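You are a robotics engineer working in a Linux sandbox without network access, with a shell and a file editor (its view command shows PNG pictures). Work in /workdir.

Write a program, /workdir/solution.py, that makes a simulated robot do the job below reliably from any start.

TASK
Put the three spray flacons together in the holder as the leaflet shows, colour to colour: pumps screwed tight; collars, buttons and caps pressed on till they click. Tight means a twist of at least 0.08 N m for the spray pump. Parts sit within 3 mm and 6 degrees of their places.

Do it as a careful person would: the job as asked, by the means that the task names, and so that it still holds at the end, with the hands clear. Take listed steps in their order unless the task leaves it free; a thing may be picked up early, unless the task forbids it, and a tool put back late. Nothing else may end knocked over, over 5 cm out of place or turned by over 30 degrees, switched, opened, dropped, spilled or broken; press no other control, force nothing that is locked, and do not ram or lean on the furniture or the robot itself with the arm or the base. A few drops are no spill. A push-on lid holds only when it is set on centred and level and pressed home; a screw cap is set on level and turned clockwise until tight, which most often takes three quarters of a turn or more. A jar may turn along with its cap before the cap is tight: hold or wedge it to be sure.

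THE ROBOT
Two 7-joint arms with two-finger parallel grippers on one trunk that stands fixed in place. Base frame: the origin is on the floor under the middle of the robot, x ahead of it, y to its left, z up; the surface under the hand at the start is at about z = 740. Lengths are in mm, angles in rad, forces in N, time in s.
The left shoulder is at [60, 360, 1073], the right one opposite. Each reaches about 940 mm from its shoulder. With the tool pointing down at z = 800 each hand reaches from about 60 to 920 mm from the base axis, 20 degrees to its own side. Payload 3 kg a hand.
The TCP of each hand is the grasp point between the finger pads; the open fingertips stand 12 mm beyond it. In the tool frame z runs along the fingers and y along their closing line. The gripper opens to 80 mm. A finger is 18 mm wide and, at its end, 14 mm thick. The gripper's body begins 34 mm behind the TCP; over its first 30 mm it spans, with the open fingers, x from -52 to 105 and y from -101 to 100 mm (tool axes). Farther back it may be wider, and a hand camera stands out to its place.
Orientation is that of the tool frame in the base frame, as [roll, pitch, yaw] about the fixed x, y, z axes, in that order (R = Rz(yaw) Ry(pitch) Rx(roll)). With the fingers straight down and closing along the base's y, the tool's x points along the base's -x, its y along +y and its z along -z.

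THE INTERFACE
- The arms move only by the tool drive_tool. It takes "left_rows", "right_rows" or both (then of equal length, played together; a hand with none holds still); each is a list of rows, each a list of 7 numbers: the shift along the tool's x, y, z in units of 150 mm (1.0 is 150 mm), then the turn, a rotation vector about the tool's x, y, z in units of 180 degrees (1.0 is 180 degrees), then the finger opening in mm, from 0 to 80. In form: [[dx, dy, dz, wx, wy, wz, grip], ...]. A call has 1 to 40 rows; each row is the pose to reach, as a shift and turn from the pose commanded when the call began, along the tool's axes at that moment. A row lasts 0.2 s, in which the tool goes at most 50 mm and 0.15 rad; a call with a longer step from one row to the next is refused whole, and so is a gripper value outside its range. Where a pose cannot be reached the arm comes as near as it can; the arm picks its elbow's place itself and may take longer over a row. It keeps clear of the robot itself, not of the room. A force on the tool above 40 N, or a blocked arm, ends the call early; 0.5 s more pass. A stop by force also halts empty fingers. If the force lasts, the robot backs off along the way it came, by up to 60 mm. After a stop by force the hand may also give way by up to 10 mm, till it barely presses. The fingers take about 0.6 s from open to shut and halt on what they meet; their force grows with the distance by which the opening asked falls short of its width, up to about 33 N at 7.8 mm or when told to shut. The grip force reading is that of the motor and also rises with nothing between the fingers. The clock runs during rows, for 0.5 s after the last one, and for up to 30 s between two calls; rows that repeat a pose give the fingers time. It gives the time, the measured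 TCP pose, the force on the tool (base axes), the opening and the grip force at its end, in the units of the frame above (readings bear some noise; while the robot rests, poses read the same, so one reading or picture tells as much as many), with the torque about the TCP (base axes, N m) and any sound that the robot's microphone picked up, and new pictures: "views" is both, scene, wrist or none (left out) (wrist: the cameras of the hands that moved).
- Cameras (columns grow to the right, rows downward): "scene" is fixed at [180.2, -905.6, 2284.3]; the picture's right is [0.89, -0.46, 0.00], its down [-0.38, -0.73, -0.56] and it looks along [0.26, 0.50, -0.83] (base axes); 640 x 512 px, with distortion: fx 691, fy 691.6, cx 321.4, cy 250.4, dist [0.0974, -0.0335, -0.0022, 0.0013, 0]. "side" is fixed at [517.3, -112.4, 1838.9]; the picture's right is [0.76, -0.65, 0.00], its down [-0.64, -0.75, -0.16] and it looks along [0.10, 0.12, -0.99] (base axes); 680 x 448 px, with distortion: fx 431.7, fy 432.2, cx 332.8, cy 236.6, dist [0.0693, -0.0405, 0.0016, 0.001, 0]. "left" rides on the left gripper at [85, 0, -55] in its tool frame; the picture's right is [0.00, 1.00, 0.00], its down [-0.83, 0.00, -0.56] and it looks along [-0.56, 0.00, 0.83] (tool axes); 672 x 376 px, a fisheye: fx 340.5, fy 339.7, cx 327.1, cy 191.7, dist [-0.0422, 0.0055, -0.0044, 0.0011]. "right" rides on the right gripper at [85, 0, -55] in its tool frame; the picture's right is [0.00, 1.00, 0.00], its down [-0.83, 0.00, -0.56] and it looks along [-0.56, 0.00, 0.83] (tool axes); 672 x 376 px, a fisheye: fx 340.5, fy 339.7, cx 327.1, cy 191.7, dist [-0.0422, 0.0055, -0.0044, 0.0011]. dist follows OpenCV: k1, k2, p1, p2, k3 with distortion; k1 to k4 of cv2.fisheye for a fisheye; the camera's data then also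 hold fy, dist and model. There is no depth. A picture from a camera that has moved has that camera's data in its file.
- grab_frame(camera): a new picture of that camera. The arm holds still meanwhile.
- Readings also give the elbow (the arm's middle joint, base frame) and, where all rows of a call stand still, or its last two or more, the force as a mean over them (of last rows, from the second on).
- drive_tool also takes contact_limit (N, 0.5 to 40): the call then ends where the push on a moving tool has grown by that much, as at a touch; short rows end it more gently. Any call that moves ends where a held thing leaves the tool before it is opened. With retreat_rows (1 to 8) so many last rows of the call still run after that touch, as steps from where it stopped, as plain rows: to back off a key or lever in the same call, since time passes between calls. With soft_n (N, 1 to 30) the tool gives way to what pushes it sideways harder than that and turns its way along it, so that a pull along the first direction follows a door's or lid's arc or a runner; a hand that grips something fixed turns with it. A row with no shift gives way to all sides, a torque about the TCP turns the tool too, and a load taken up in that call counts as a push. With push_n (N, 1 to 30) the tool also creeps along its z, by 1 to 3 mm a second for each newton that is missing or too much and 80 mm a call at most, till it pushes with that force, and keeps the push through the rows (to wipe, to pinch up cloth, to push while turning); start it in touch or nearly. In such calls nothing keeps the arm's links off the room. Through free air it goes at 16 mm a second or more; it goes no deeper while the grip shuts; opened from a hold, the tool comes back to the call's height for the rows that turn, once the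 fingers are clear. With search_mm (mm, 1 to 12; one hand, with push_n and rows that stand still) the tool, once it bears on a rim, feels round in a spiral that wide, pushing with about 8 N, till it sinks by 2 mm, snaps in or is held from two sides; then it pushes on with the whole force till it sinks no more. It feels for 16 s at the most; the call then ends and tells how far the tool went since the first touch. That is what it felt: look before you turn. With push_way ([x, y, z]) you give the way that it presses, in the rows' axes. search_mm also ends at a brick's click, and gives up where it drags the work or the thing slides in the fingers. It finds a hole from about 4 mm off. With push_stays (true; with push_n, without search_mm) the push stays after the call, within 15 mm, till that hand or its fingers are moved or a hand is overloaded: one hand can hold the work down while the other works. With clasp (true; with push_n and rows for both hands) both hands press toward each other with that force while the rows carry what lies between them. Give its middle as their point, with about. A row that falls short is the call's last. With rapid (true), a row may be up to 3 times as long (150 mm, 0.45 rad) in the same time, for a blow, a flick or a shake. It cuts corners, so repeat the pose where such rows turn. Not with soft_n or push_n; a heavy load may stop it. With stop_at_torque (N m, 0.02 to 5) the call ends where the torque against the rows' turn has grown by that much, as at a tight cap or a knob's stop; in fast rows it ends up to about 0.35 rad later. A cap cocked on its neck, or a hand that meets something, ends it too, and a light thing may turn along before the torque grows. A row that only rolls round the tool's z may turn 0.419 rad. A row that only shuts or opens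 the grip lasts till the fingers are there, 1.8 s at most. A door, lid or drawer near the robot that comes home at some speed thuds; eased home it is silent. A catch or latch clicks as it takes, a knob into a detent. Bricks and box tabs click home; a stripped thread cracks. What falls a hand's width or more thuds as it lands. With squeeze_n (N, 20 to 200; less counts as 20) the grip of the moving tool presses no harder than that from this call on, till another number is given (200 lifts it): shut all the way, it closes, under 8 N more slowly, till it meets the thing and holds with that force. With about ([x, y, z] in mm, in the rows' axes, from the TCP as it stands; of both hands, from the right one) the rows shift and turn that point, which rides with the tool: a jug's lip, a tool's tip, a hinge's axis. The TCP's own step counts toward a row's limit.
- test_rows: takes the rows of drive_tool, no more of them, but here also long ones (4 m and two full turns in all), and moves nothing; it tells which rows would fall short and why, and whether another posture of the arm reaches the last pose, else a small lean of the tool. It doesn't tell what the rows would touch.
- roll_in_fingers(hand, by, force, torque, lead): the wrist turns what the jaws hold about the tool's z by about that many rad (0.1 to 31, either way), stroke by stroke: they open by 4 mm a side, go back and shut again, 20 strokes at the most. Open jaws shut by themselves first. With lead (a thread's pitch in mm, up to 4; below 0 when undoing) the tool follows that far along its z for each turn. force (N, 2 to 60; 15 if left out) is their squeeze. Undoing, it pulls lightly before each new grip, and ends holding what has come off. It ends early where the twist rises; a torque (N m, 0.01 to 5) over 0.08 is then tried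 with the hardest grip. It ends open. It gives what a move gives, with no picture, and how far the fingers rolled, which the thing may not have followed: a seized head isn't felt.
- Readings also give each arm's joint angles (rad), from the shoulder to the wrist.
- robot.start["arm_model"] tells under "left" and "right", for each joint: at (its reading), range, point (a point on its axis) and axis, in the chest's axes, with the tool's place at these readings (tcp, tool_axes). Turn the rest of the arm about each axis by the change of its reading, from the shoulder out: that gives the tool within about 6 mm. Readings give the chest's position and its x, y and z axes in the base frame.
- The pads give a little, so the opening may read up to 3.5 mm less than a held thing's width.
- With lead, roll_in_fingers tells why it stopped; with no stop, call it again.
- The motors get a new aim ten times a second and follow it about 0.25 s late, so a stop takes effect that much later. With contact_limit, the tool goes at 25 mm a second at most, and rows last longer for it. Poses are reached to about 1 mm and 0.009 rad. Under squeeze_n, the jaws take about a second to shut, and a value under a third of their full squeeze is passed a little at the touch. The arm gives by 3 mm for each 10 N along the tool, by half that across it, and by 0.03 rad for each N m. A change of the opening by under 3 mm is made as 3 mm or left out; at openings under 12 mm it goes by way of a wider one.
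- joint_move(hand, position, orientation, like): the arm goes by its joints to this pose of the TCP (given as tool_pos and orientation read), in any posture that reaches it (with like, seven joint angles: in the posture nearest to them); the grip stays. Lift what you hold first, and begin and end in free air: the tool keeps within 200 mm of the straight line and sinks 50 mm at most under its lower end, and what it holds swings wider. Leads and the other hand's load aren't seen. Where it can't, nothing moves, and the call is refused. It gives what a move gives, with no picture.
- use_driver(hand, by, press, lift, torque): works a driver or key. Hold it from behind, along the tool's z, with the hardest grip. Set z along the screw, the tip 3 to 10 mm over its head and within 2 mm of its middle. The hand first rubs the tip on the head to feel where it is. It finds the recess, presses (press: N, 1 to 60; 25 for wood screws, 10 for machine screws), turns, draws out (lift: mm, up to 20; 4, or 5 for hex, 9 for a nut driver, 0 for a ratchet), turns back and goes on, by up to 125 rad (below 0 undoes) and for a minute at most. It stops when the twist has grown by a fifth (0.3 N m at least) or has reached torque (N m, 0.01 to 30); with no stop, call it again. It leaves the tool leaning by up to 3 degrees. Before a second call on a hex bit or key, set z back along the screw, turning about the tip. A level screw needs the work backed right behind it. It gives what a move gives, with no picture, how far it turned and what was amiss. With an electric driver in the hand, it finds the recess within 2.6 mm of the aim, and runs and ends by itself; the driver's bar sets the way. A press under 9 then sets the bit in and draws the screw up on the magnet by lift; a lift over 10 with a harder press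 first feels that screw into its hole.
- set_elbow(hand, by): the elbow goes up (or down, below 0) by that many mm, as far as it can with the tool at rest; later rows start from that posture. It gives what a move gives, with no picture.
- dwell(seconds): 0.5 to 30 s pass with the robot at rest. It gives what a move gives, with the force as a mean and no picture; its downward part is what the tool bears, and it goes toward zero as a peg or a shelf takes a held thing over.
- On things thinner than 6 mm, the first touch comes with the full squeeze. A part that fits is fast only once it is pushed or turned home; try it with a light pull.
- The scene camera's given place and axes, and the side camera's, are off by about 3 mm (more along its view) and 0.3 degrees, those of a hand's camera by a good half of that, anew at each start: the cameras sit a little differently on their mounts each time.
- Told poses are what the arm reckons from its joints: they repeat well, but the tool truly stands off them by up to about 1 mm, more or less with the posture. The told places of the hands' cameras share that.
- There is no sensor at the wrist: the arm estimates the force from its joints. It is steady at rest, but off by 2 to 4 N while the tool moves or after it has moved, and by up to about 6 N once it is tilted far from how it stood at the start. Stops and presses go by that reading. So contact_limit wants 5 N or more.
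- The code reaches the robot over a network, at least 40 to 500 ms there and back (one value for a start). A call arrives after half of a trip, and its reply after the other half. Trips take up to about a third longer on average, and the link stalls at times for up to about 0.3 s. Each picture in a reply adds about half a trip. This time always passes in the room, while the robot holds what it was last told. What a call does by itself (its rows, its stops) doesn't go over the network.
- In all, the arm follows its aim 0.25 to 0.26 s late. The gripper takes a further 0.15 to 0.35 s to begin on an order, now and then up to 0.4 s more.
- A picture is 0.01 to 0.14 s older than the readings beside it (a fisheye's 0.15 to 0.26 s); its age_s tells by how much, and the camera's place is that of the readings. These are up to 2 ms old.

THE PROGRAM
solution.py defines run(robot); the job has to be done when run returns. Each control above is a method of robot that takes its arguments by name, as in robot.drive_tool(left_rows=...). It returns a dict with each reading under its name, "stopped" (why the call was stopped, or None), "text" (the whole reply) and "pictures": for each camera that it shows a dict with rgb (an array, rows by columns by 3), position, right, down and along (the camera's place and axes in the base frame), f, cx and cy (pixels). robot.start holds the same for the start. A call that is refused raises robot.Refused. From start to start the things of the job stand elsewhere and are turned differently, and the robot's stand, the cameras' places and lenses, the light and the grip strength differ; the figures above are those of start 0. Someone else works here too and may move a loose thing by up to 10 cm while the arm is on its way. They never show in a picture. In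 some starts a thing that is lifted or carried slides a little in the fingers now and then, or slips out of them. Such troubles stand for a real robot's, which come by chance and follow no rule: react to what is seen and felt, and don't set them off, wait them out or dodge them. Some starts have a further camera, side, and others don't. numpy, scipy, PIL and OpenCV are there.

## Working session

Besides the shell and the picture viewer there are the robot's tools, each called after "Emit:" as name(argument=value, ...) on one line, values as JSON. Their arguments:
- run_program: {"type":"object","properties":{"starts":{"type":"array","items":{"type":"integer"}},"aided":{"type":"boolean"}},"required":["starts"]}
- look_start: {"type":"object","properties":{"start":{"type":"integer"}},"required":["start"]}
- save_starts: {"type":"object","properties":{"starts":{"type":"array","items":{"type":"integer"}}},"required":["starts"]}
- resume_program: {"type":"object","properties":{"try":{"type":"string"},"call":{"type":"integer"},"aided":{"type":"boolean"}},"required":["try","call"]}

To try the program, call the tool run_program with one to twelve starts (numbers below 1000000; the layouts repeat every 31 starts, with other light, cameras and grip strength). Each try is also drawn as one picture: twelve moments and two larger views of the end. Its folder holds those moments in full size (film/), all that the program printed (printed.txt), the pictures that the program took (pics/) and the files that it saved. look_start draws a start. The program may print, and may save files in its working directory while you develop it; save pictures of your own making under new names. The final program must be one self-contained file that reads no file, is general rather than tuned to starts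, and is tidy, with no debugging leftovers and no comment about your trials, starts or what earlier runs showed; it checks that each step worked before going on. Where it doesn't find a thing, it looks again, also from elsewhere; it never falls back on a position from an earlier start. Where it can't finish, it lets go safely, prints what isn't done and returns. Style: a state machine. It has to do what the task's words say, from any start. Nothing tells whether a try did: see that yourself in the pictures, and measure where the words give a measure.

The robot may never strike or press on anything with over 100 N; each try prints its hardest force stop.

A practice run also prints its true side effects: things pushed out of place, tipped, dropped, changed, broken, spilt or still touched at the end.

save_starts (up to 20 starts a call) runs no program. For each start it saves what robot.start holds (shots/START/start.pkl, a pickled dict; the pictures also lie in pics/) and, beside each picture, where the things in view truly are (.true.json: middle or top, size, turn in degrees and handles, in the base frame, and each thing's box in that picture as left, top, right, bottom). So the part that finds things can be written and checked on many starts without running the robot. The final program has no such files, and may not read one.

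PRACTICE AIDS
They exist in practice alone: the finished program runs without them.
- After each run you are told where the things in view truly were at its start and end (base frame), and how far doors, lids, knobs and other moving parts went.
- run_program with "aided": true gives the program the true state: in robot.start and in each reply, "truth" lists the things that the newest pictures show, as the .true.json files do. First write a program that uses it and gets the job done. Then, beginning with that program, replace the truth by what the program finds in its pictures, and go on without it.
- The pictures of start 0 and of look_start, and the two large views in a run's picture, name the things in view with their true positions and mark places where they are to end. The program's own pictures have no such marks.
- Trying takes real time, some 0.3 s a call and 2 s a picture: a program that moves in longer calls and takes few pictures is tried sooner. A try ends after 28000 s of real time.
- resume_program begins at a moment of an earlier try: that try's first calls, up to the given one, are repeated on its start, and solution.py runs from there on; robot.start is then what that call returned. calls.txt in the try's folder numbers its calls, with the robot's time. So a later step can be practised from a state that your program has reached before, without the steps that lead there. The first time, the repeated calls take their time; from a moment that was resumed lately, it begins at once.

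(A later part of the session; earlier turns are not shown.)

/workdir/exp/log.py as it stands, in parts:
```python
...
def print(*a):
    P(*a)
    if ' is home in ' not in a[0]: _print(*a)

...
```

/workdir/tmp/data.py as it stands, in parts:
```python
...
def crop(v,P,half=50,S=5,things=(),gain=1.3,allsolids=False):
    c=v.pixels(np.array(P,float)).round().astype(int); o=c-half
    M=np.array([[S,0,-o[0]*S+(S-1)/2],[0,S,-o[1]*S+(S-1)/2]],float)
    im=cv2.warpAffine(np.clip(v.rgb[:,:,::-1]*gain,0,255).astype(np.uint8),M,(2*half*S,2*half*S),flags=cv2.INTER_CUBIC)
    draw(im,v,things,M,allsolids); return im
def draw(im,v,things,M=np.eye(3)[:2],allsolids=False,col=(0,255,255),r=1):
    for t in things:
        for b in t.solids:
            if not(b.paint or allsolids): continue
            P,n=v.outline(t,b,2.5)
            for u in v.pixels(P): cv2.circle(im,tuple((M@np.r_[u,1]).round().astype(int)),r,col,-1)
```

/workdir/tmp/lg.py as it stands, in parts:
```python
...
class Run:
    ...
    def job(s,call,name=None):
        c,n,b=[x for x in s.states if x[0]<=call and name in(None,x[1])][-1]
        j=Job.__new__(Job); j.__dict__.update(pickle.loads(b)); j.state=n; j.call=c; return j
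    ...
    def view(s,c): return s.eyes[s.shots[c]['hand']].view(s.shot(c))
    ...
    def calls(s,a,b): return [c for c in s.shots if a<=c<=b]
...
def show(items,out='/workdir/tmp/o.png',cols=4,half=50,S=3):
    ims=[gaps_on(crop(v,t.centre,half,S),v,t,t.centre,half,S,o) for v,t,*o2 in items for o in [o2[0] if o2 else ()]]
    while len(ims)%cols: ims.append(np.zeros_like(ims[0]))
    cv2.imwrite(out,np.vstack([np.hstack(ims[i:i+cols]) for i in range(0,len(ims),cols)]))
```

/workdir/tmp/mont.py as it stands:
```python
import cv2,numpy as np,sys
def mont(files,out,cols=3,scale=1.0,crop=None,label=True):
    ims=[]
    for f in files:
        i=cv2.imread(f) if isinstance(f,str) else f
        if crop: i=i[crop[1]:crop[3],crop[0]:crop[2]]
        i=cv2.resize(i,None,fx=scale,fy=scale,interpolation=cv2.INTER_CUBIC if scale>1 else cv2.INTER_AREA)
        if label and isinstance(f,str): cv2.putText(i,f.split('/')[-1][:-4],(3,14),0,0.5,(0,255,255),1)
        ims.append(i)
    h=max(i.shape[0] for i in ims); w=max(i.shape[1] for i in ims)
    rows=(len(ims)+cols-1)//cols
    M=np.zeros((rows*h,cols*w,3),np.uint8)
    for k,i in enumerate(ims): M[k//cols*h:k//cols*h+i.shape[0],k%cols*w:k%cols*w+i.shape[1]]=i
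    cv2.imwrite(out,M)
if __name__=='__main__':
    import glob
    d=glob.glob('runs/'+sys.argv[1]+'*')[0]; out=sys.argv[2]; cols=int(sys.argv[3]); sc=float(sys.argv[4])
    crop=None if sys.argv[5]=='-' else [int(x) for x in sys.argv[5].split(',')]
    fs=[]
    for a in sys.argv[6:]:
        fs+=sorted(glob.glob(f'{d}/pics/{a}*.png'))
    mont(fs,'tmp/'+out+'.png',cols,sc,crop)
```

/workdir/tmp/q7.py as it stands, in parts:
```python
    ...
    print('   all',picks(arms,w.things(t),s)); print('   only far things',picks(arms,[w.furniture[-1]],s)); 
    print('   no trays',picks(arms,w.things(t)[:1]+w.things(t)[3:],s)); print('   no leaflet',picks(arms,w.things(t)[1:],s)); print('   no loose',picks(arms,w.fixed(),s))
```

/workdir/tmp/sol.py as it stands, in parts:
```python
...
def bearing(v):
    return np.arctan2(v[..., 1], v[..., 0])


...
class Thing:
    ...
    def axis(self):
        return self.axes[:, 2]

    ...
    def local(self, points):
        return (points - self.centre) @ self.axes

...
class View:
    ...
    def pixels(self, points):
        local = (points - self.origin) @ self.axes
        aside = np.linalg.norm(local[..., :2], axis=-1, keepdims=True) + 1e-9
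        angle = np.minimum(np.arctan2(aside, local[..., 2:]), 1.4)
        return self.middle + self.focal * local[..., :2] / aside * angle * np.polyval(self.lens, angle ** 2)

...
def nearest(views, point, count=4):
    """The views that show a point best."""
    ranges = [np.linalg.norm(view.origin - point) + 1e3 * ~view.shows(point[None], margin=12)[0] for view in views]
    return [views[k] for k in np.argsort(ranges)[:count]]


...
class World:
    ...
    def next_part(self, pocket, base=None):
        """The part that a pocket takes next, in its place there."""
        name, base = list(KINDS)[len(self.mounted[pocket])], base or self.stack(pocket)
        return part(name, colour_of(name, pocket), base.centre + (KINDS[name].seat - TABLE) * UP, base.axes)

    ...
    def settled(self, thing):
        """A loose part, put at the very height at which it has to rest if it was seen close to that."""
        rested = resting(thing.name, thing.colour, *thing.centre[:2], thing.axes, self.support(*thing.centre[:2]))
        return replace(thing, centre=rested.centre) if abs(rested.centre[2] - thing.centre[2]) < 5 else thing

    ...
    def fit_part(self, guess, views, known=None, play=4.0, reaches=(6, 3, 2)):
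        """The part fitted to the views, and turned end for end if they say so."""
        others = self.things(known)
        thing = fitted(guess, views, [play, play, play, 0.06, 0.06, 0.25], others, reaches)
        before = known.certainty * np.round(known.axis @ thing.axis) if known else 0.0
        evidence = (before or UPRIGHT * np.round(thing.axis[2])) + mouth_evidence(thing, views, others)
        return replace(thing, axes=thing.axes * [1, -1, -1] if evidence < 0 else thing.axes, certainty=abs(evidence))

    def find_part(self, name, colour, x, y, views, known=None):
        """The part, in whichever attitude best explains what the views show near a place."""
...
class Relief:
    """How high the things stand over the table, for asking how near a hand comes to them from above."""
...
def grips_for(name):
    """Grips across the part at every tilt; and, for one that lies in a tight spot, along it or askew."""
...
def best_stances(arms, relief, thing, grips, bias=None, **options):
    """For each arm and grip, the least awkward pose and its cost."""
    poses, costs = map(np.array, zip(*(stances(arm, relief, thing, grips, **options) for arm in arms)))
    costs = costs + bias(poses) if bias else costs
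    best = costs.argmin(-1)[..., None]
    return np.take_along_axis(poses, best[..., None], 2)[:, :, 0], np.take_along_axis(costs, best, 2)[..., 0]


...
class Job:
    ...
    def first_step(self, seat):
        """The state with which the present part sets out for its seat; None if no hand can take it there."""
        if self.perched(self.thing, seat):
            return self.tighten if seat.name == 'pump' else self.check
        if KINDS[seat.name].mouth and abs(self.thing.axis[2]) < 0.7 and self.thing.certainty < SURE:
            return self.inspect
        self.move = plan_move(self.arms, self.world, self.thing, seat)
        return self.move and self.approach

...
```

```bash
cd /workdir; cat > tmp/lt.sh <<'EOF'
#!/bin/bash
# lt.sh run a b
awk -F'[][ ]' -v a=$2 -v b=$3 '$2>=a && $2<=b' /workdir/runs/$1*/log.txt | sed 's/the force on the tool changed by as much as was asked.*/touch/' | cut -c1-${4:-200}
EOF
chmod +x tmp/lt.sh; tmp/lt.sh 022_start5 68 165
```

```text
[70 137]   holder [741.9 145.8 740.2] -135.0 sc0.89 moved [-0.   0.3 -0.3]  ERR[0.9 0.8 0.2] tilt0
[70 137]   seen green flacon [745.4 142.3 777.9] ax[0. 0. 1.] sc0.64 ce0.12 moved [0.3 1.1 0.2]  ERR[0.4 0.3 0.4] tilt0
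[70 137]   HEIGHT -0.21
[70 137] The green flacon is home in the green pocket.
[70 137]   plan left (623.3 525.8 803.0 | 13 -6) -> (692.4 89.2 803.8 | -135 -6) w30 cost 0.0  0.0s
[70 137] APPROACH blue blue flacon j3 0.5
[75 147]   seen blue flacon [624.2 526.1 777.8] ax[0. 0. 1.] sc0.83 ce0.12 moved [0.9 0.3 0.4]  ERR[ 0.2 -0.9  0.3] tilt0
[75 147]   plan left (624.2 526.1 803.4 | 13 -6) -> (692.4 89.2 803.8 | -135 -6) w30 cost 0.0  0.1s
[75 147] PICK blue blue flacon j3 -0.0
[78 154]     l 12 contac=7.0 -> [624.  526.5 803.8] F [ 2.   1.2 -0.8] Mz 0.12 w 39.5  
[79 155]     l 1 squeez=200.0 -> [624.  526.4 803.8] F [ 2.3  1.3 -0.5] Mz 0.11 w 30.0  
[81 158] AIM blue blue flacon j3 -0.0
[82 160]     l 14  -> [625.7 507.1 900. ] F [-1.1  0.4 -0.1] Mz 0.06 w 0.0 STOP  the held thing left the tool; the commanded pose is now the measured  
[82 160] TROUBLE aim 82: the left hand was stopped (stopped in row 5 (left hand): the held thing left the tool; the commanded pose is now the measured one).
[82 160] RECOVER blue blue flacon j3 0.0
[83 162] SURVEY blue blue flacon j3 0.0
[103 194]   update 11s missing [] holder [740.3 144.3 740.1] -135 0.71
[103 194]   plan left (691.8 539.8 767.9 | 19 -1) -> (598.9 23.9 765.5 | -60 -0) w30 cost 7.8 BENCH 1.8s
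[103 194] APPROACH blue blue flacon j3 0.4
[108 216]   seen blue flacon [680.3 536.1 769.7] ax[-0.95 -0.31  0.01] sc0.62 ce0.00 moved [0.6 0.4 1.7]  ERR[-10.   -3.6   0.8] tilt90
[108 216]   plan left (692.4 540.0 769.6 | 18 -1) -> (598.9 23.9 765.5 | -60 -0) w30 cost 7.8 BENCH 2.0s
[108 216] PICK blue blue flacon j3 0.1
[111 226]     l 13 contac=7.0 -> [692.4 540.1 769.2] F [0.2 0.7 1.4] Mz -0.02 w 38.6  
[112 228]     l 1 squeez=200.0 -> [692.4 540.2 769.3] F [1.  1.1 0.5] Mz -0.03 w 29.7  
[113 230] SET_DOWN blue blue flacon j3 0.1
[115 237]     l 7 contac=7.0 -> [599.1  23.9 763.2] F [-0.7 -1.1  2. ] Mz 0.01 w 29.7  
[117 240]   plan right (579.7 57.2 763.0 | 120 -48) -> (691.1 87.6 803.7 | 45 42) w30 cost 3.8  0.1s
[117 240] APPROACH blue blue flacon j3 0.4
[124 255]   seen blue flacon [593.4  35.5 763.5] ax[-0.5   0.87 -0.  ] sc0.65 ce0.00 moved [0.9 0.5 0.5]  ERR[-4.3 10.3  0.5] tilt90
[124 255]   plan right (580.7 57.7 763.5 | 120 -48) -> (691.1 87.6 803.7 | 45 42) w30 cost 3.8  0.0s
[124 255] PICK blue blue flacon j3 0.5
[127 263]     r 13 contac=7.0 -> [580.5  57.3 763.5] F [ 0.5 -0.2 -0.5] Mz -0.02 w 38.9  
[128 264]     r 1 squeez=200.0 -> [580.5  57.3 763.6] F [ 0.4 -0.1 -0.4] Mz -0.02 w 29.7  
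[129 266] AIM blue blue flacon j3 0.4
[134 275]   holder [741.8 145.9 740.1] -134.7 sc0.68 moved [ 1.5  1.6 -0. ]  ERR[0.8 0.9 0.1] tilt0
[134 275]   in hand blue flacon [16.2  0.1 19.1] ax[-0.65 -0.   -0.76] sc0.79 ce0.00 shift [-0.6  0.1  0.2] turn [-0.2 -1.4  0.2]
[134 275]   placing (692.6 89.0 803.2 | 46 40) goal [692.6  89.1 778.1] base-pocket [0. 0.]
[134 275] MOUNT blue blue flacon j3 0.1
[136 280]     r 6 contac=7.0 -> [692.9  88.7 825.9] F [-0.6  0.2 -2. ] Mz 0.01 w 29.7  
[137 283]     r 14 contac=7.0 -> [693.2  88.9 815.1] F [ 0.3 -1.  -1.4] Mz -0.1 w 29.7 STOP  touch
[138 284]     r 3 push_n=7.0 -> [693.1  88.8 815.1] F [-2.5 -2.   6. ] Mz -0.13 w 29.7  
[139 301]     r 10 push_n=8 search=3 -> [692.1  89.3 815.1] F [-0.4 -3.6  5.2] Mz -1.01 w 29.7  
[140 303] AIM blue blue flacon j3 0.3
[144 308]   holder [741.7 145.8 740.1] -134.8 sc0.69 moved [-0.1 -0.2 -0. ]  ERR[0.7 0.8 0.1] tilt0
[144 308]   in hand blue flacon [16.1  0.  19.1] ax[-0.65 -0.   -0.76] sc0.79 ce0.00 shift [-0.1 -0.1 -0. ] turn [ 0.   0.3 -0. ]
[144 308]   placing (692.2 88.8 803.1 | 45 41) goal [692.4  89.  778.1] base-pocket [0. 0.]
[144 308] MOUNT blue blue flacon j3 0.2
[146 312]     r 6 contac=7.0 -> [691.2  87.5 826.3] F [-0.7  0.6 -2.1] Mz -0.13 w 29.7  
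[147 314]     r 14 contac=7.0 -> [691.4  87.7 823.2] F [-1.4  0.5  0.9] Mz -0.18 w 29.7 STOP  touch
[148 315]     r 3 push_n=7.0 -> [691.4  87.6 823.2] F [-1.5  0.8  5.5] Mz -0.12 w 29.7  
[149 319]     r 10 push_n=8 search=3 -> [692.1  87.9 815.1] F [-1.5  1.  -2.1] Mz 0.0 w 29.7 STOP  it sank and bears again, or is held from two sides; the commanded pos 
[150 321] AIM blue blue flacon j3 0.2
[154 326]   holder [741.5 145.5 740.3] -134.8 sc0.68 moved [-0.3 -0.3  0.2]  ERR[0.5 0.5 0.3] tilt0
[154 326]   in hand blue flacon [16.1  0.  19.2] ax[-0.66 -0.   -0.75] sc0.80 ce0.00 shift [-0. -0.  0.] turn [ 0.   0.2 -0. ]
[154 326]   placing (691.9 88.4 803.4 | 45 41) goal [692.2  88.7 778.3] base-pocket [0. 0.]
[154 326] MOUNT blue blue flacon j3 0.2
[156 330]     r 6 contac=7.0 -> [693.5  90.1 826.1] F [ 0.3  0.7 -3.2] Mz 0.01 w 29.7  
[157 332]     r 14 contac=7.0 -> [694.   90.1 824.1] F [ 1.4 -1.  -0.6] Mz 0.0 w 29.7 STOP  touch
[158 333]     r 3 push_n=7.0 -> [694.4  90.4 824.1] F [-0.7 -1.   5.1] Mz -0.13 w 29.7  
[159 339]     r 10 push_n=8 search=3 -> [692.4  90.1 815. ] F [-0.3 -0.4 -0.5] Mz -0.13 w 29.7 STOP  it sank and bears again, or is held from two sides; the commanded pos 
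[160 341] TROUBLE mount 160: the blue flacon does not go on to its seat.
[160 341] RECOVER blue blue flacon j3 0.2
[163 350]     r 6 contac=7.0 -> [580.9  57.5 763.8] F [ 0.8 -0.1  2. ] Mz -0.04 w 29.7  
```

View /workdir/runs/022_start5/film.png

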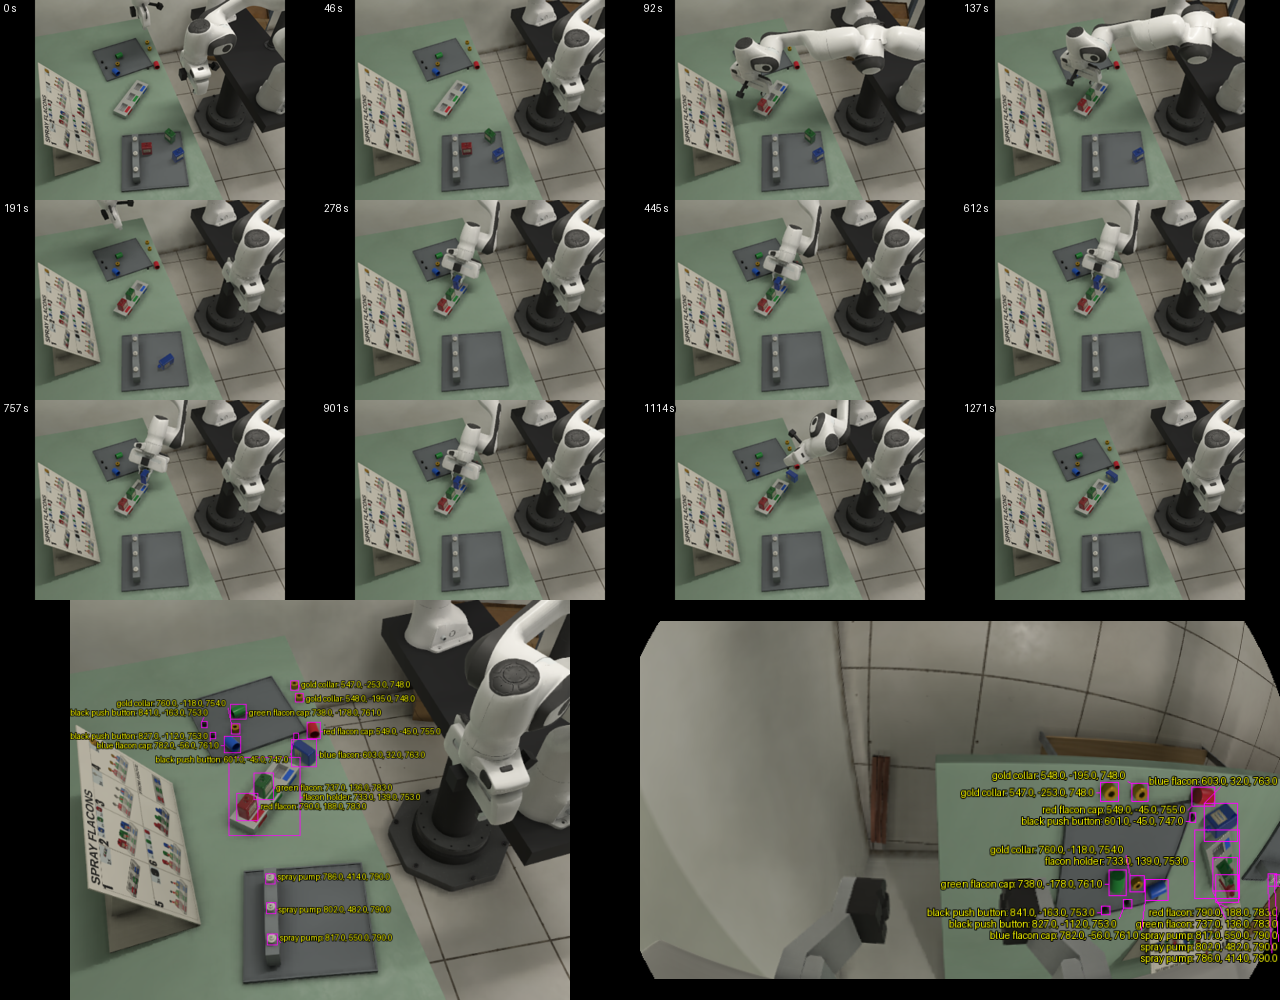

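```bash
cd /workdir/tmp && cat > q12.py <<'EOF'
from lg import *
r=Run('022_start5'); items=[]
for c,st,_ in r.states:
    if st=='approach' and c>100 and c<320:
        j=r.job(c,st); c2=min(x[0] for x in r.states if x[0]>c); cs=r.calls(c+1,c2); views=[r.view(k) for k in cs]; w=j.world
        a=w.fit_part(j.thing,views,j.thing,reaches=(10,6,3,2,2)); b=w.fit_part(replace(a,axes=a.axes*[1,-1,-1]),views,j.thing)
        f=w.find_part(a.name,a.colour,*a.centre[:2],views,j.thing)
        print(c,a.centre,a.axis,a.score,'|',b.centre,b.axis,b.score,'|',f.centre,f.axis,f.score)
        items+=[(views[0],a),(views[0],b),(views[1],a),(views[1],b)]
show(items[:8],half=110,S=2)
cs=r.calls(84,103); views=[r.view(k) for k in cs]; j=r.job(103,'approach'); t=j.thing; vs=nearest(views,t.centre)
for ax in (t.axes,t.axes*[1,-1,-1]): x=j.world.fit_part(replace(t,axes=ax),vs,t); print(x.centre,x.axis,x.score)
EOF
python q12.py
```

```text
103 [680.27 536.1  769.73] [-0.95 -0.31  0.01] 0.6205833031769495 | [680.34 536.11 769.75] [ 0.95  0.31 -0.01] 0.7164047981793176 | [680.26 536.09 769.73] [-0.95 -0.31  0.01] 0.6192837382729875
117 [593.44  35.53 763.5 ] [-0.5   0.87 -0.  ] 0.646174097672982 | [593.44  35.53 763.5 ] [ 0.5  -0.87  0.  ] 0.8331556304615743 | [593.45  35.53 763.5 ] [-0.5   0.87 -0.  ] 0.6468933794726834
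188 [594.49  35.15 763.09] [-0.5   0.87  0.  ] 0.6551421732190572 | [594.49  35.15 763.09] [ 0.5  -0.87 -0.  ] 0.8313185183478105 | [594.49  35.16 763.09] [-0.5   0.87  0.  ] 0.6544736947014836
256 [595.86  35.47 763.  ] [-0.5   0.86  0.  ] 0.6394364271480987 | [595.89  35.43 763.01] [ 0.5  -0.86  0.  ] 0.7773542615779386 | [595.87  35.47 763.  ] [-0.5   0.86  0.  ] 0.6392831981431576
[679.78 535.82 767.79] [-0.95 -0.33  0.01] 0.6880490359087656
[679.69 535.69 767.99] [ 0.95  0.32 -0.01] 0.8692091206656626
```

View /workdir/tmp/o.png

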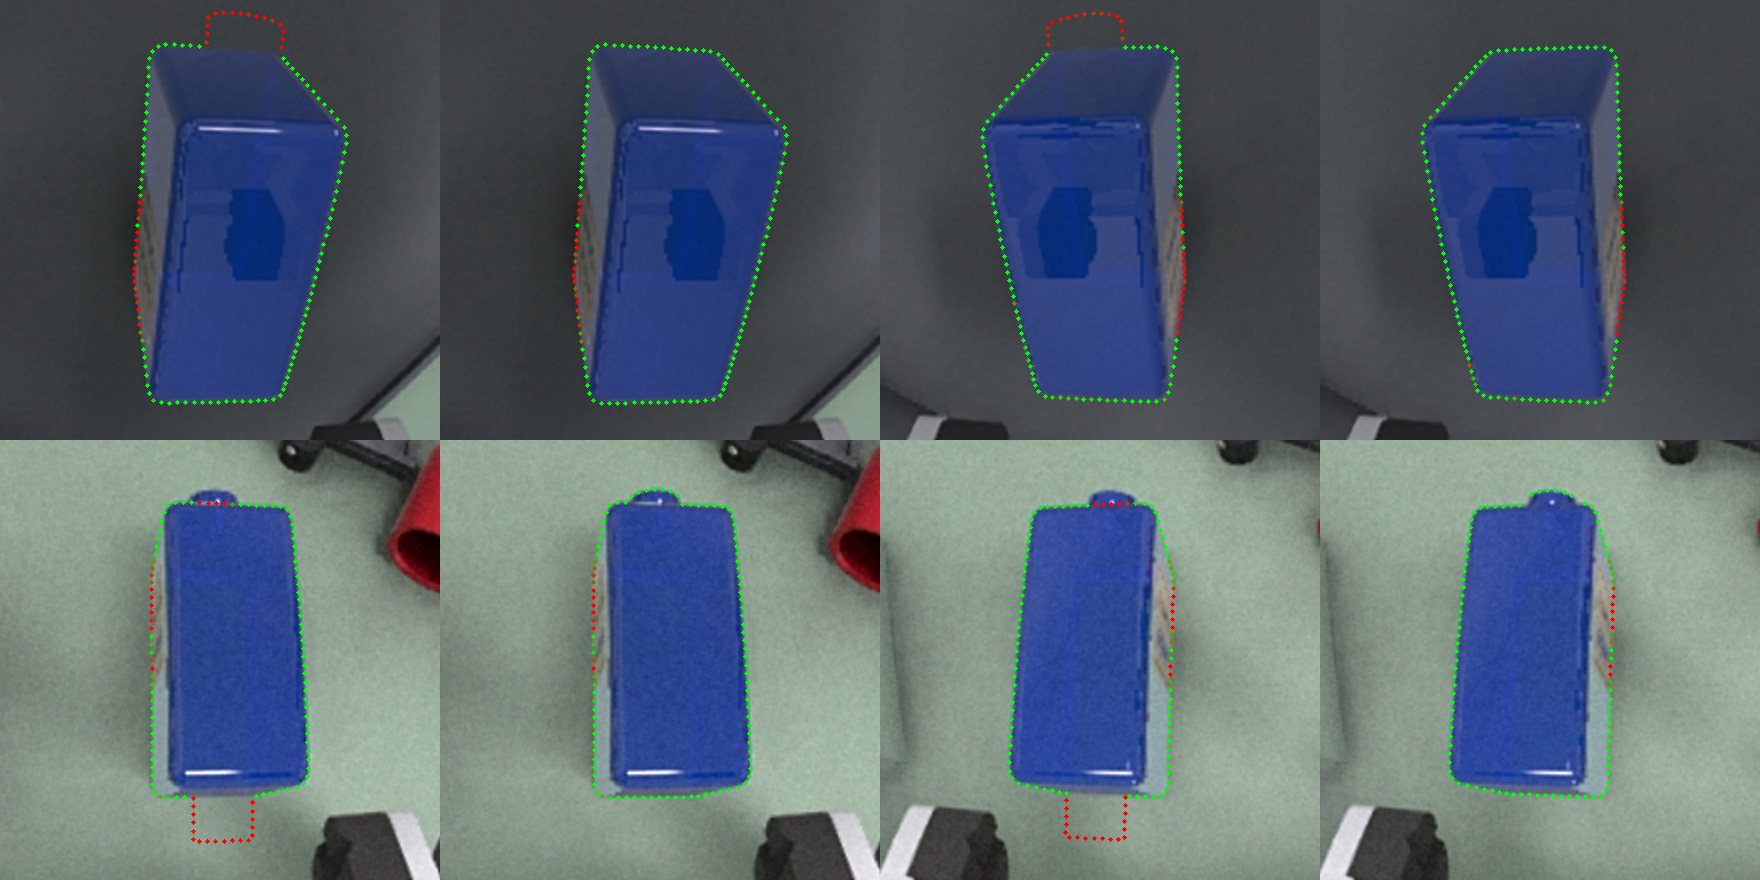

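```bash
cd /workdir && tmp/lt.sh 022_start6 0 21 | grep -i "button\|update"; tmp/lt.sh 022_start6 345 425 | grep -v "^\[[0-9]* [0-9]*\]     [lr] "; echo; grep -n "STOP" runs/022_start2/log.txt | grep -v "changed by as much" | cut -c1-250; echo; tmp/lt.sh 022_start22 135 190 | grep -v " r [0-9]*  ->\| l [0-9]*  ->"
```

```text
[19 32]   update 12s missing [] holder [711.6 -12.7 740.3] 142 0.72
[19 32]       black button [ 798.9 -473.3  746.1] ax[0. 0. 1.] sc0.99 ce0.14
[19 32]       black button [ 854.1 -219.4  746.1] ax[0. 0. 1.] sc0.94 ce0.14
[19 32]       black button [ 835.  -172.7  746.4] ax[ 0.15  0.99 -0.  ] sc0.97 ce0.02
[346 785]   holder [712.6 -11.9 739.7] 142.2 sc0.62 moved [ 0.   0.  -0.4]  ERR[ 0.6 -0.9 -0.3] tilt0
[346 785]   in hand black button [ 6.  -0.   8.5] ax[-0.2   0.   -0.98] sc0.90 ce0.38 shift [ 0.8 -0.   0.1] turn [-0.  -0.6 -0. ]
[346 785]   placing (713.9 -14.3 845.3 | 22 11) goal [710.  -15.9 835.8] base-pocket [ 0.5 -0. ]
[346 785] MOUNT green black button j3 0.1
[353 801] The black button is home in the green pocket.
[353 801] INSPECT blue black button j3 0.1
[356 806]   seen black button [ 835.1 -173.2  747.2] ax[-0.15 -0.99  0.  ] sc0.98 ce0.00 moved [ 0.1 -0.5  0.8]  ERR[-0.9 -2.2  1.2] tilt90
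[358 808]   seen black button [ 834.9 -173.5  747.2] ax[ 0.15  0.99 -0.01] sc0.98 ce0.02 moved [-0.2 -0.3 -0. ]  ERR[-1.1 -2.5  1.2] tilt90
[360 810]   seen black button [ 834.8 -173.7  747.4] ax[ 0.16  0.99 -0.01] sc0.98 ce0.01 moved [-0.  -0.1  0.2]  ERR[-1.2 -2.7  1.4] tilt90
[360 810]   plan None
[360 810] TROUBLE choose 360: no button that is due is to be seen where a hand can take it.
[360 810] RECOVER blue black button j3 0.5
[361 813] SURVEY blue black button j3 0.5
[382 849]   update 4s missing [] holder [712.  -12.6 740.2] 142 0.60
[382 849]   plan None
[382 849] TROUBLE choose 382: no button that is due is to be seen where a hand can take it.
[382 849] RECOVER blue black button j3 0.3
[382 849] SURVEY blue black button j3 0.3
[400 884]   update 5s missing [] holder [712.3 -12.7 740. ] 142 0.59
[400 884]   plan None
[400 884] TROUBLE choose 400: no button that is due is to be seen where a hand can take it.
[400 884] RECOVER blue black button j3 0.3
[400 884] SURVEY blue black button j3 0.3
[418 921]   update 4s missing [] holder [712.3 -12.7 739.9] 142 0.59
[418 921]   plan right (791.2 -337.2 764.1 | 7 28) -> (768.8 -65.6 847.9 | -83 -60) w30 cost 6.0  3.3s
[418 921] APPROACH red red cap j3 0.4
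[423 938]   seen red cap [ 811.  -334.   760.7] ax[-0.99 -0.13  0.02] sc0.82 ce0.54 moved [1.  0.8 0.1]  ERR[ 1.  -0.  -0.3] tilt90
[423 938]   plan right (796.1 -336.0 766.9 | 7 29) -> (769.2 -68.6 844.1 | -83 -60) w30 cost 5.6  2.7s
[423 938] PICK red red cap j3 0.0

258:[315 644]     r 10 push_n=28 soft_n=3 -> [731.4 117.9 824.9] F [-2.   0.2  1.2] Mz -0.07 w 23.4 STOP  the force on the tool passed its limit at 40 N (the readings are from HEARD snap
384:[496 1003]     l 10 push_n=24 search=3 -> [731.2 118.8 844.8] F [-1.2  1.8  4. ] Mz -0.11 w 28.8 STOP  it sank and bears again, or is held from two sides; the commanded pos HEARD snap

[164 345]   holder [806.2  79.8 739.4] 145.7 sc0.77 moved [ 0.4 -0.2 -0.5]  ERR[ 0.2  0.8 -0.6] tilt0
[164 345]   seen None moved  
[164 345] TROUBLE tighten 164: the white pump is not where it was.
[164 345] RECOVER red  j3 -0.5
[165 347] SURVEY red  j3 -0.5
[184 376]   update 4s missing [] holder [805.5  79.1 739.8] 146 0.65
[184 376] TIGHTEN red white pump j3 0.4
[184 376]   stroke left (865.0 33.2 826.9 | 11 30) 59.99999999999999
[190 390]   holder [805.9  80.  739.6] 145.7 sc0.77 moved [ 0.4  0.9 -0.2]  ERR[-0.1  1.  -0.4] tilt0
[190 390]   seen white pump [864.8  33.8 817.1] ax[0. 0. 1.] sc0.76 ce0.12 moved [ 0.1  0.5 -0.1]  ERR[-0.2 -0.2 -0.4] tilt0
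[190 390]   HEIGHT -0.53
```

```bash
cd /workdir/tmp && cat > q13.py <<'EOF'
from lg import *
r=Run('022_start6'); j=r.job(361); w=j.world; arms=j.arms
t=[t for t in w.loose if t.name=='button'][0]; seat=w.next_part('blue')
pickle.dump((arms,w,t,seat),open('case6.pkl','wb'))
print(t.centre,t.axis,[(f.name,f.centre[:2].round(),np.degrees(bearing(f.axes[:,0])).round(),f.local(t.centre).round(1)) for f in w.furniture])
ims=[]
for c in r.calls(354,361):
    v=r.view(c); im=crop(v,t.centre,60,4,[t]); M=np.array([[4,0,0],[0,4,0]],float); o=v.pixels(t.centre).round()-60; M[:,2]=-o*4+1.5
    draw(im,v,[replace(f,solids=f.solids[1:]) for f in w.furniture if f.name=='tray'],M,True,(255,0,255)); ims.append(im)
g=grips_for(t.name); th=np.round(np.degrees(np.arctan2(g.axes[:,0,2],-g.axes[:,2,2]))).astype(int); straight=np.abs(g.axes[:,1,1])>.999
for nm,things in (('all',w.things(t)),('no trays',w.things(t)[:1]+w.things(t)[3:]),('no leaflet',w.things(t)[1:])):
    c=best_stances(arms,Relief(things),w.settled(t),g)[1]; print(nm,[sorted(set(th[np.isfinite(x)&straight].tolist())) for x in c],int(np.isfinite(c[:,~straight]).sum()))
r=Run('022_start22'); j=r.job(164,'tighten'); cs=r.calls(j.call+1,164); print(cs,j.thing.centre); t=j.world.next_part('red')
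for c in cs: ims.append(crop(r.view(c),t.centre,60,4,[]))
while len(ims)%4: ims.append(ims[0]*0)
cv2.imwrite('o.png',np.vstack([np.hstack(ims[i:i+4]) for i in range(0,len(ims),4)]))
views=[r.view(c) for c in cs[-2:]]
for g in (j.thing,t): x=j.world.fit_part(g,views,j.thing,reaches=(10,6,3,2,2)); print(x.centre,x.axis,x.score)
EOF
python q13.py; cd ..; tmp/lt.sh 022_start2 305 318;  tmp/lt.sh 022_start22 120 135
```

```text
[ 834.84 -173.66  747.36] [ 0.16  0.99 -0.01] [('leaflet', array([908., -50.]), np.float64(-2.0), array([ -68.3, -126.1,    7.4])), ('tray', array([ 702., -326.]), np.float64(-0.0), array([132.4, 152.2,   7.4])), ('tray', array([728., 257.]), np.float64(1.0), array([ 101.1, -432. ,    7.4])), ('rack', array([802., 258.]), np.float64(90.0), array([-431.2,  -32.3,    7.4]))]
all [[], []] 0
no trays [[], []] 217
no leaflet [[], [-126, -120, -114, -108, -102, -96, 90, 96, 102, 108, 114]] 34
[119, 121, 162, 164] [864.5   34.04 823.53]
[865.48  33.53 823.85] [0.02 0.01 1.  ] 0.2529562550806352
[865.15  33.59 816.92] [ 0.02 -0.01  1.  ] 0.7264378747931651
[306 628] AIM blue gold collar j3 0.6
[310 634]   holder [764.9  50.5 739.4] 113.3 sc0.66 moved [ 0.5  0.6 -0.2]  ERR[ 0.9  0.5 -0.6] tilt0
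[310 634]   in hand gold collar [2.  0.1 7. ] ax[-0.3  -0.   -0.95] sc0.70 ce0.37 shift [-0.4  0.1 -1.2] turn [-0.  -0.5  0. ]
[310 634]   placing (730.1 117.1 824.5 | 38 17) goal [730.2 117.3 817.2] base-pocket [-0.4 -0.2]
[310 634] MOUNT blue gold collar j3 0.2
[312 639]     r 7 contac=7.0 -> [730.3 116.9 841.8] F [-0.7  0.1  1.2] Mz -0.03 w 23.4  
[313 641]     r 10 contac=7.0 -> [729.7 117.  827.4] F [-0.2  1.3  1.1] Mz 0.04 w 23.4  
[314 642]     r 3 push_n=7.0 -> [730.5 117.2 826.8] F [-1.5  0.3  6.5] Mz -0.03 w 23.4  
[315 644]     r 10 push_n=28 soft_n=3 -> [731.4 117.9 824.9] F [-2.   0.2  1.2] Mz -0.07 w 23.4 STOP  the force on the tool passed its limit at 40 N (the readings are from HEARD snap
[317 647] The gold collar is home in the blue pocket.
[317 647]   plan left (648.2 -169.3 761.6 | -91 18) -> (790.0 -20.3 844.9 | -22 18) w13 cost 0.5  1.2s
[317 647] APPROACH red black button j3 0.2
[307 692]   holder [805.7  79.2 740.4] 145.8 sc0.72 moved [-0.1 -0.1  0.3]  ERR[-0.3  0.2  0.4] tilt0
[307 692]   seen white pump [740.8 117.4 817.7] ax[0. 0. 1.] sc0.78 ce0.12 moved [-0.2  0.2 -5.8]  ERR[-0.2  0.4  0.2] tilt0
[307 692]   HEIGHT -0.69
[307 692] The white pump is home in the blue pocket.
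[307 692]   plan right (732.0 -369.5 758.5 | -59 -36) -> (864.9 32.9 829.6 | -154 -36) w24 cost 5.6  1.4s
[307 692] APPROACH red gold collar j3 0.6
[313 706]   seen gold collar [ 732.3 -368.6  748.7] ax[0. 0. 1.] sc0.78 ce0.52 moved [0.3 0.9 1.3]  ERR[0.3 0.4 0.7] tilt0
[313 706]   plan right (732.3 -368.6 759.9 | -60 -36) -> (864.9 32.9 829.6 | -154 -36) w24 cost 5.6  0.9s
[313 706] PICK red gold collar j3 0.1
[316 712]     r 8 contac=7.0 -> [ 732.2 -368.5  760.4] F [-0.3  0.4 -0.9] Mz 0.02 w 33.0  
[317 713]     r 1 squeez=200.0 -> [ 732.2 -368.6  760.4] F [-0.4  0.5 -0.8] Mz 0.01 w 23.2  
[318 715] AIM red gold collar j3 0.1
[121 212]   holder [805.9  80.  739.9] 145.8 sc0.78 moved [ 0.9 -0.1  0.3]  ERR[-0.1  1.  -0.1] tilt0
[121 212]   seen white pump [865.   33.9 823.3] ax[0. 0. 1.] sc0.66 ce0.12 moved [ 0.5 -0.1 -0.2]  ERR[-0.  -0.1 -0.2] tilt0
[121 212]   HEIGHT 5.36
[122 215]     l 1  -> [858.6  69.9 886.9] F [-0.7 -1.6 -0.6] Mz 0.16 w 27.4  
[124 220]     l 11 contac=7.0 -> [865.   33.7 827.4] F [-0.3  0.1  1.1] Mz 0.15 w 27.4  
[125 222]     l 1 squeez=28.0 -> [865.   33.8 827.4] F [-0.4  0.3  1.2] Mz 0.14 w 19.0  
[126 225]     l 10  -> [864.8  33.8 828.3] F [-0.3 -2.  -1.5] Mz 0.14 w 29.0  
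[127 230]     l 10  -> [864.7  34.  827.8] F [ 0.2 -0.8 -1.7] Mz 0.14 w 19.0  
[128 232]     l 10  -> [864.9  33.9 828.4] F [-1.1  0.1 -1.9] Mz -0.01 w 29.0  
[129 237]     l 10  -> [865.4  33.8 827.4] F [-1.  -0.7 -1. ] Mz 0.1 w 19.0  
[130 240]     l 10  -> [865.   33.8 828.2] F [ 1.4 -0.8 -2.6] Mz -0.12 w 29.0  
[131 244]     l 10  -> [864.9  33.9 827.5] F [-0.2 -1.4 -0.3] Mz 0.13 w 19.0  
[132 247]     l 10  -> [865.2  33.9 827.8] F [-0.7 -2.2 -1.7] Mz 0.06 w 29.0  
[133 251]     l 10  -> [865.3  33.7 828. ] F [-1.7 -0.7  0.1] Mz 0.09 w 19.0  
[134 254]     l 10  -> [865.1  34.2 827.6] F [-0.2 -2.5 -1. ] Mz 0.19 w 29.0  
[135 258]     l 10  -> [865.   33.8 827.5] F [-0.7 -0.6 -0.4] Mz 0.11 w 19.0  
```

View /workdir/tmp/o.png

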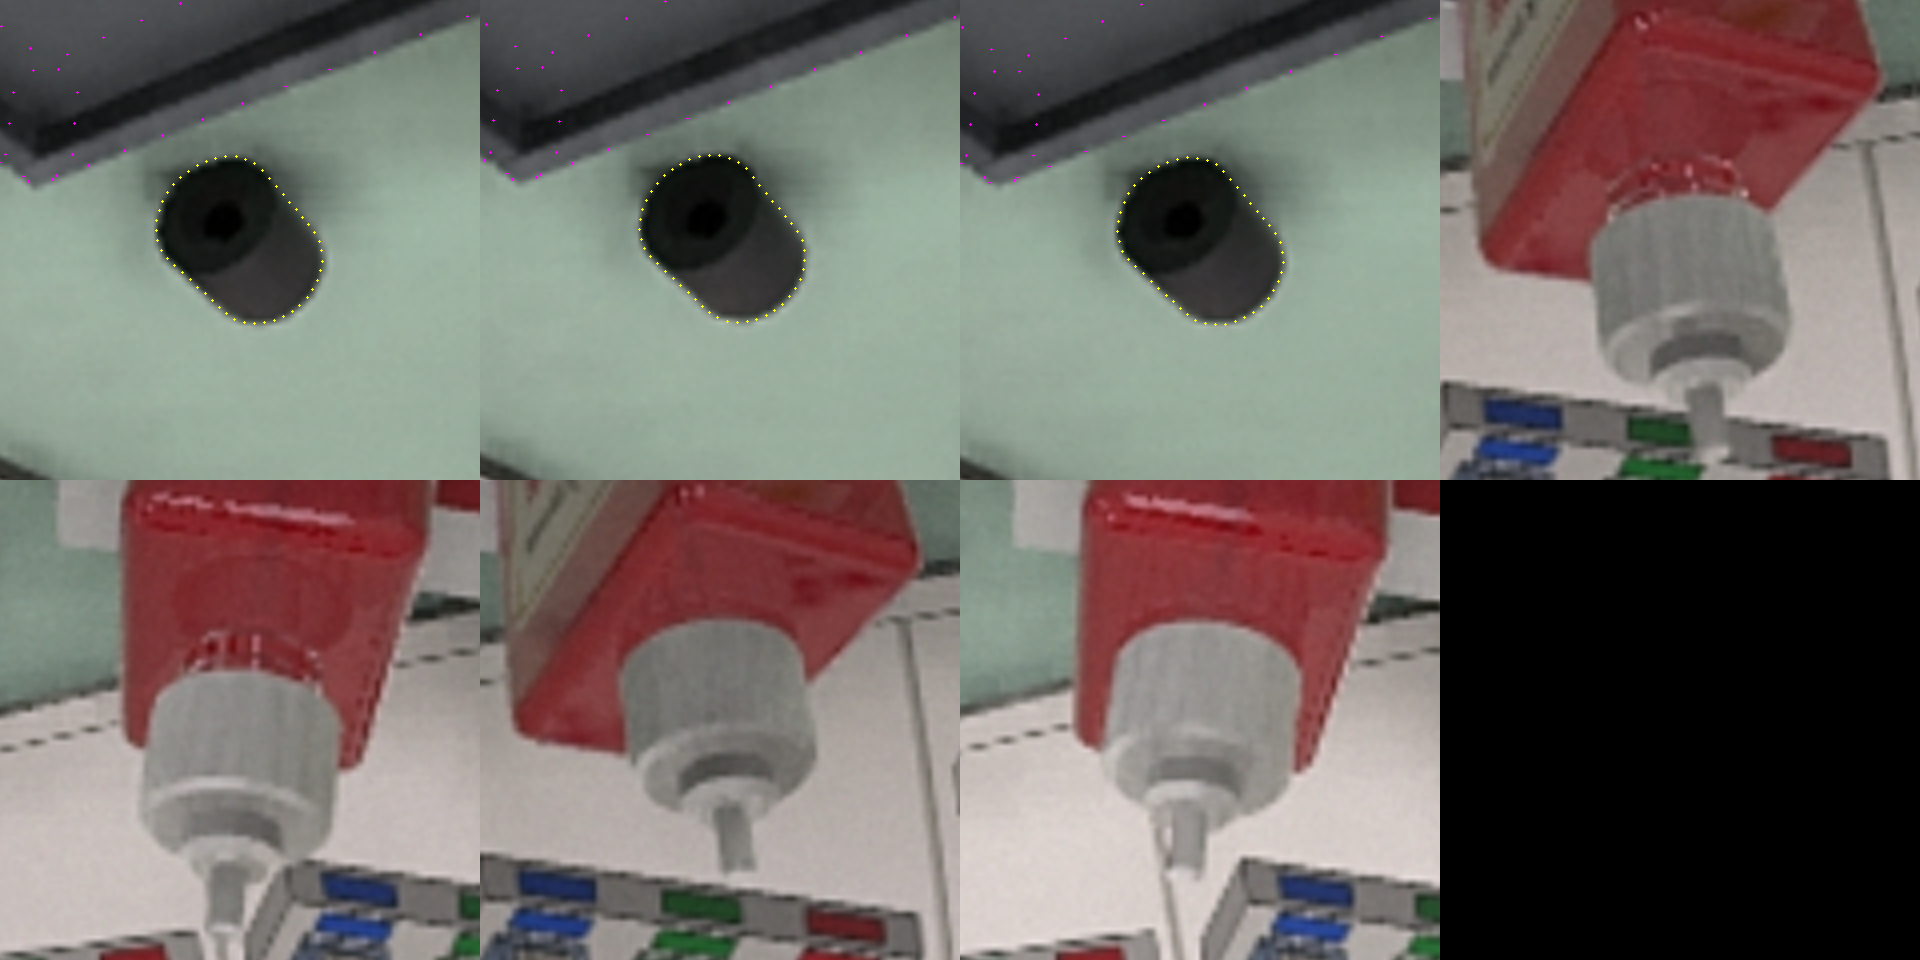

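```bash
cd /workdir && for d in runs/019* runs/02*; do [ -f $d/log.txt ] && grep -H -B4 "left the tool\|not between the fingers" $d/log.txt | grep "squeez\|left the tool\|not between\|AIM\|SET_DOWN" | sed 's/runs.//; s/.log.txt//' | cut -c1-150; done; echo; grep -H "in hand" runs/022*/log.txt | python -c "
import sys,re,numpy as np
for l in sys.stdin:
    m=re.search(r'shift \[(.*?)\] turn \[(.*?)\]',l); s=np.array(m[1].split(),float); t=np.array(m[2].split(),float)
    if np.linalg.norm(s)>2 or abs(t[1])>3: print(l.strip()[5:190])
"
```

```text
020_start14-[282 706]     r 1 squeez=200.0 -> [ 586.5 -328.5  761.7] F [0.6 0.4 0.4] Mz -0.01 w 23.0  
020_start14-[284 710] AIM green gold collar j3 -0.1
020_start14:[286 715]     r 14  -> [ 691.3 -142.9  890.1] F [0.9 0.2 0.1] Mz -0.08 w 0.0 STOP  the held thing left the tool; the commanded pose is now
020_start14:[286 715] TROUBLE aim 286: the right hand was stopped (stopped in row 4 (right hand): the held thing left the tool; the commanded pose is 
020_start14:[286 715] TROUBLE recover 286: the gold collar is not between the fingers.
020_start21-[505 933]     l 1 squeez=200.0 -> [ 724.8 -153.6  763.7] F [1.9 0.9 2.2] Mz 0.05 w 23.1  
020_start21-[506 935] AIM blue gold collar j3 0.1
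020_start21:[507 937]     l 13  -> [ 739.9 -103.6  892.2] F [0.7 1.  1.3] Mz -0.01 w 0.0 STOP  the held thing left the tool; the commanded pose is now
020_start21:[507 937] TROUBLE aim 507: the left hand was stopped (stopped in row 6 (left hand): the held thing left the tool; the commanded pose is no
020_start21:[507 937] TROUBLE recover 507: the gold collar is not between the fingers.
020_start28-[341 826]     r 1 squeez=200.0 -> [ 853.1 -177.8  755.8] F [ 0.5  2.5 -0.1] Mz -0.1 w 0.0  
020_start28:[341 826] TROUBLE pick 341: the black button is not between the fingers.
020_start3-[209 502]     l 1 squeez=28.0 -> [861.5 378.6 820.2] F [0.7 0.5 0.7] Mz 0.07 w 18.9  
020_start3:[211 506]     l 6  -> [861.5 378.7 886.6] F [ 0.1 -0.5 -2.7] Mz -0.22 w 12.0 STOP  the held thing left the tool; the commanded pose is now 
020_start3-[211 506] AIM blue white pump j3 0.3
020_start3:[215 512] TROUBLE aim 215: the white pump is not between the fingers.
022_start5-[79 155]     l 1 squeez=200.0 -> [624.  526.4 803.8] F [ 2.3  1.3 -0.5] Mz 0.11 w 30.0  
022_start5-[81 158] AIM blue blue flacon j3 -0.0
022_start5:[82 160]     l 14  -> [625.7 507.1 900. ] F [-1.1  0.4 -0.1] Mz 0.06 w 0.0 STOP  the held thing left the tool; the commanded pose is now th
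022_start5:[82 160] TROUBLE aim 82: the left hand was stopped (stopped in row 5 (left hand): the held thing left the tool; the commanded pose is now t

022_start6/log.txt:[434 962]   in hand red cap [-13.2  -0.1  15.5] ax[ 0.88 -0.   -0.47] sc0.78 ce0.54 shift [-2.9 -0.1  2.1] turn [-0. -2. -0.]
022_start8/log.txt:[249 510]   in hand gold collar [ 0.7 -0.1  8.2] ax[-0.37  0.   -0.93] sc0.68 ce0.37 shift [-0.5 -0.1  0.3] turn [-0.  4.  0.]
```

```bash
cd /workdir/tmp && cat > q14.py <<'EOF'
from lg import *
ims=[]
for run in ('020_start3','020_start28','022_start6','022_start9'):
    r=Run(run); n=0; seen=set()
    for (c,st,_),(c2,_,_) in zip(r.states,r.states[1:]):
        if st in('inspect','approach'):
            j=r.job(c,st); t=j.thing
            if t.name!='button': continue
            lying=abs(t.axis[2])<.7
            if not lying and 'up' in seen: continue
            if not lying: seen.add('up')
            for k in r.calls(c+1,c2)[:2 if st=='inspect' else 1]:
                v=r.view(k); v.rgb=np.clip(v.rgb*3.0,0,255); im=crop(v,t.centre,36,4,[]); cv2.putText(im,'%s %d %s'%(run[4:],k,st[:3]),(3,14),0,.5,(0,0,255)); ims.append(im); n+=1
            if n>7: break
while len(ims)%6: ims.append(ims[0]*0)
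cv2.imwrite('o.png',np.vstack([np.hstack(ims[i:i+6]) for i in range(0,len(ims),6)]))
EOF
python q14.py
```

```text
(no output)
```

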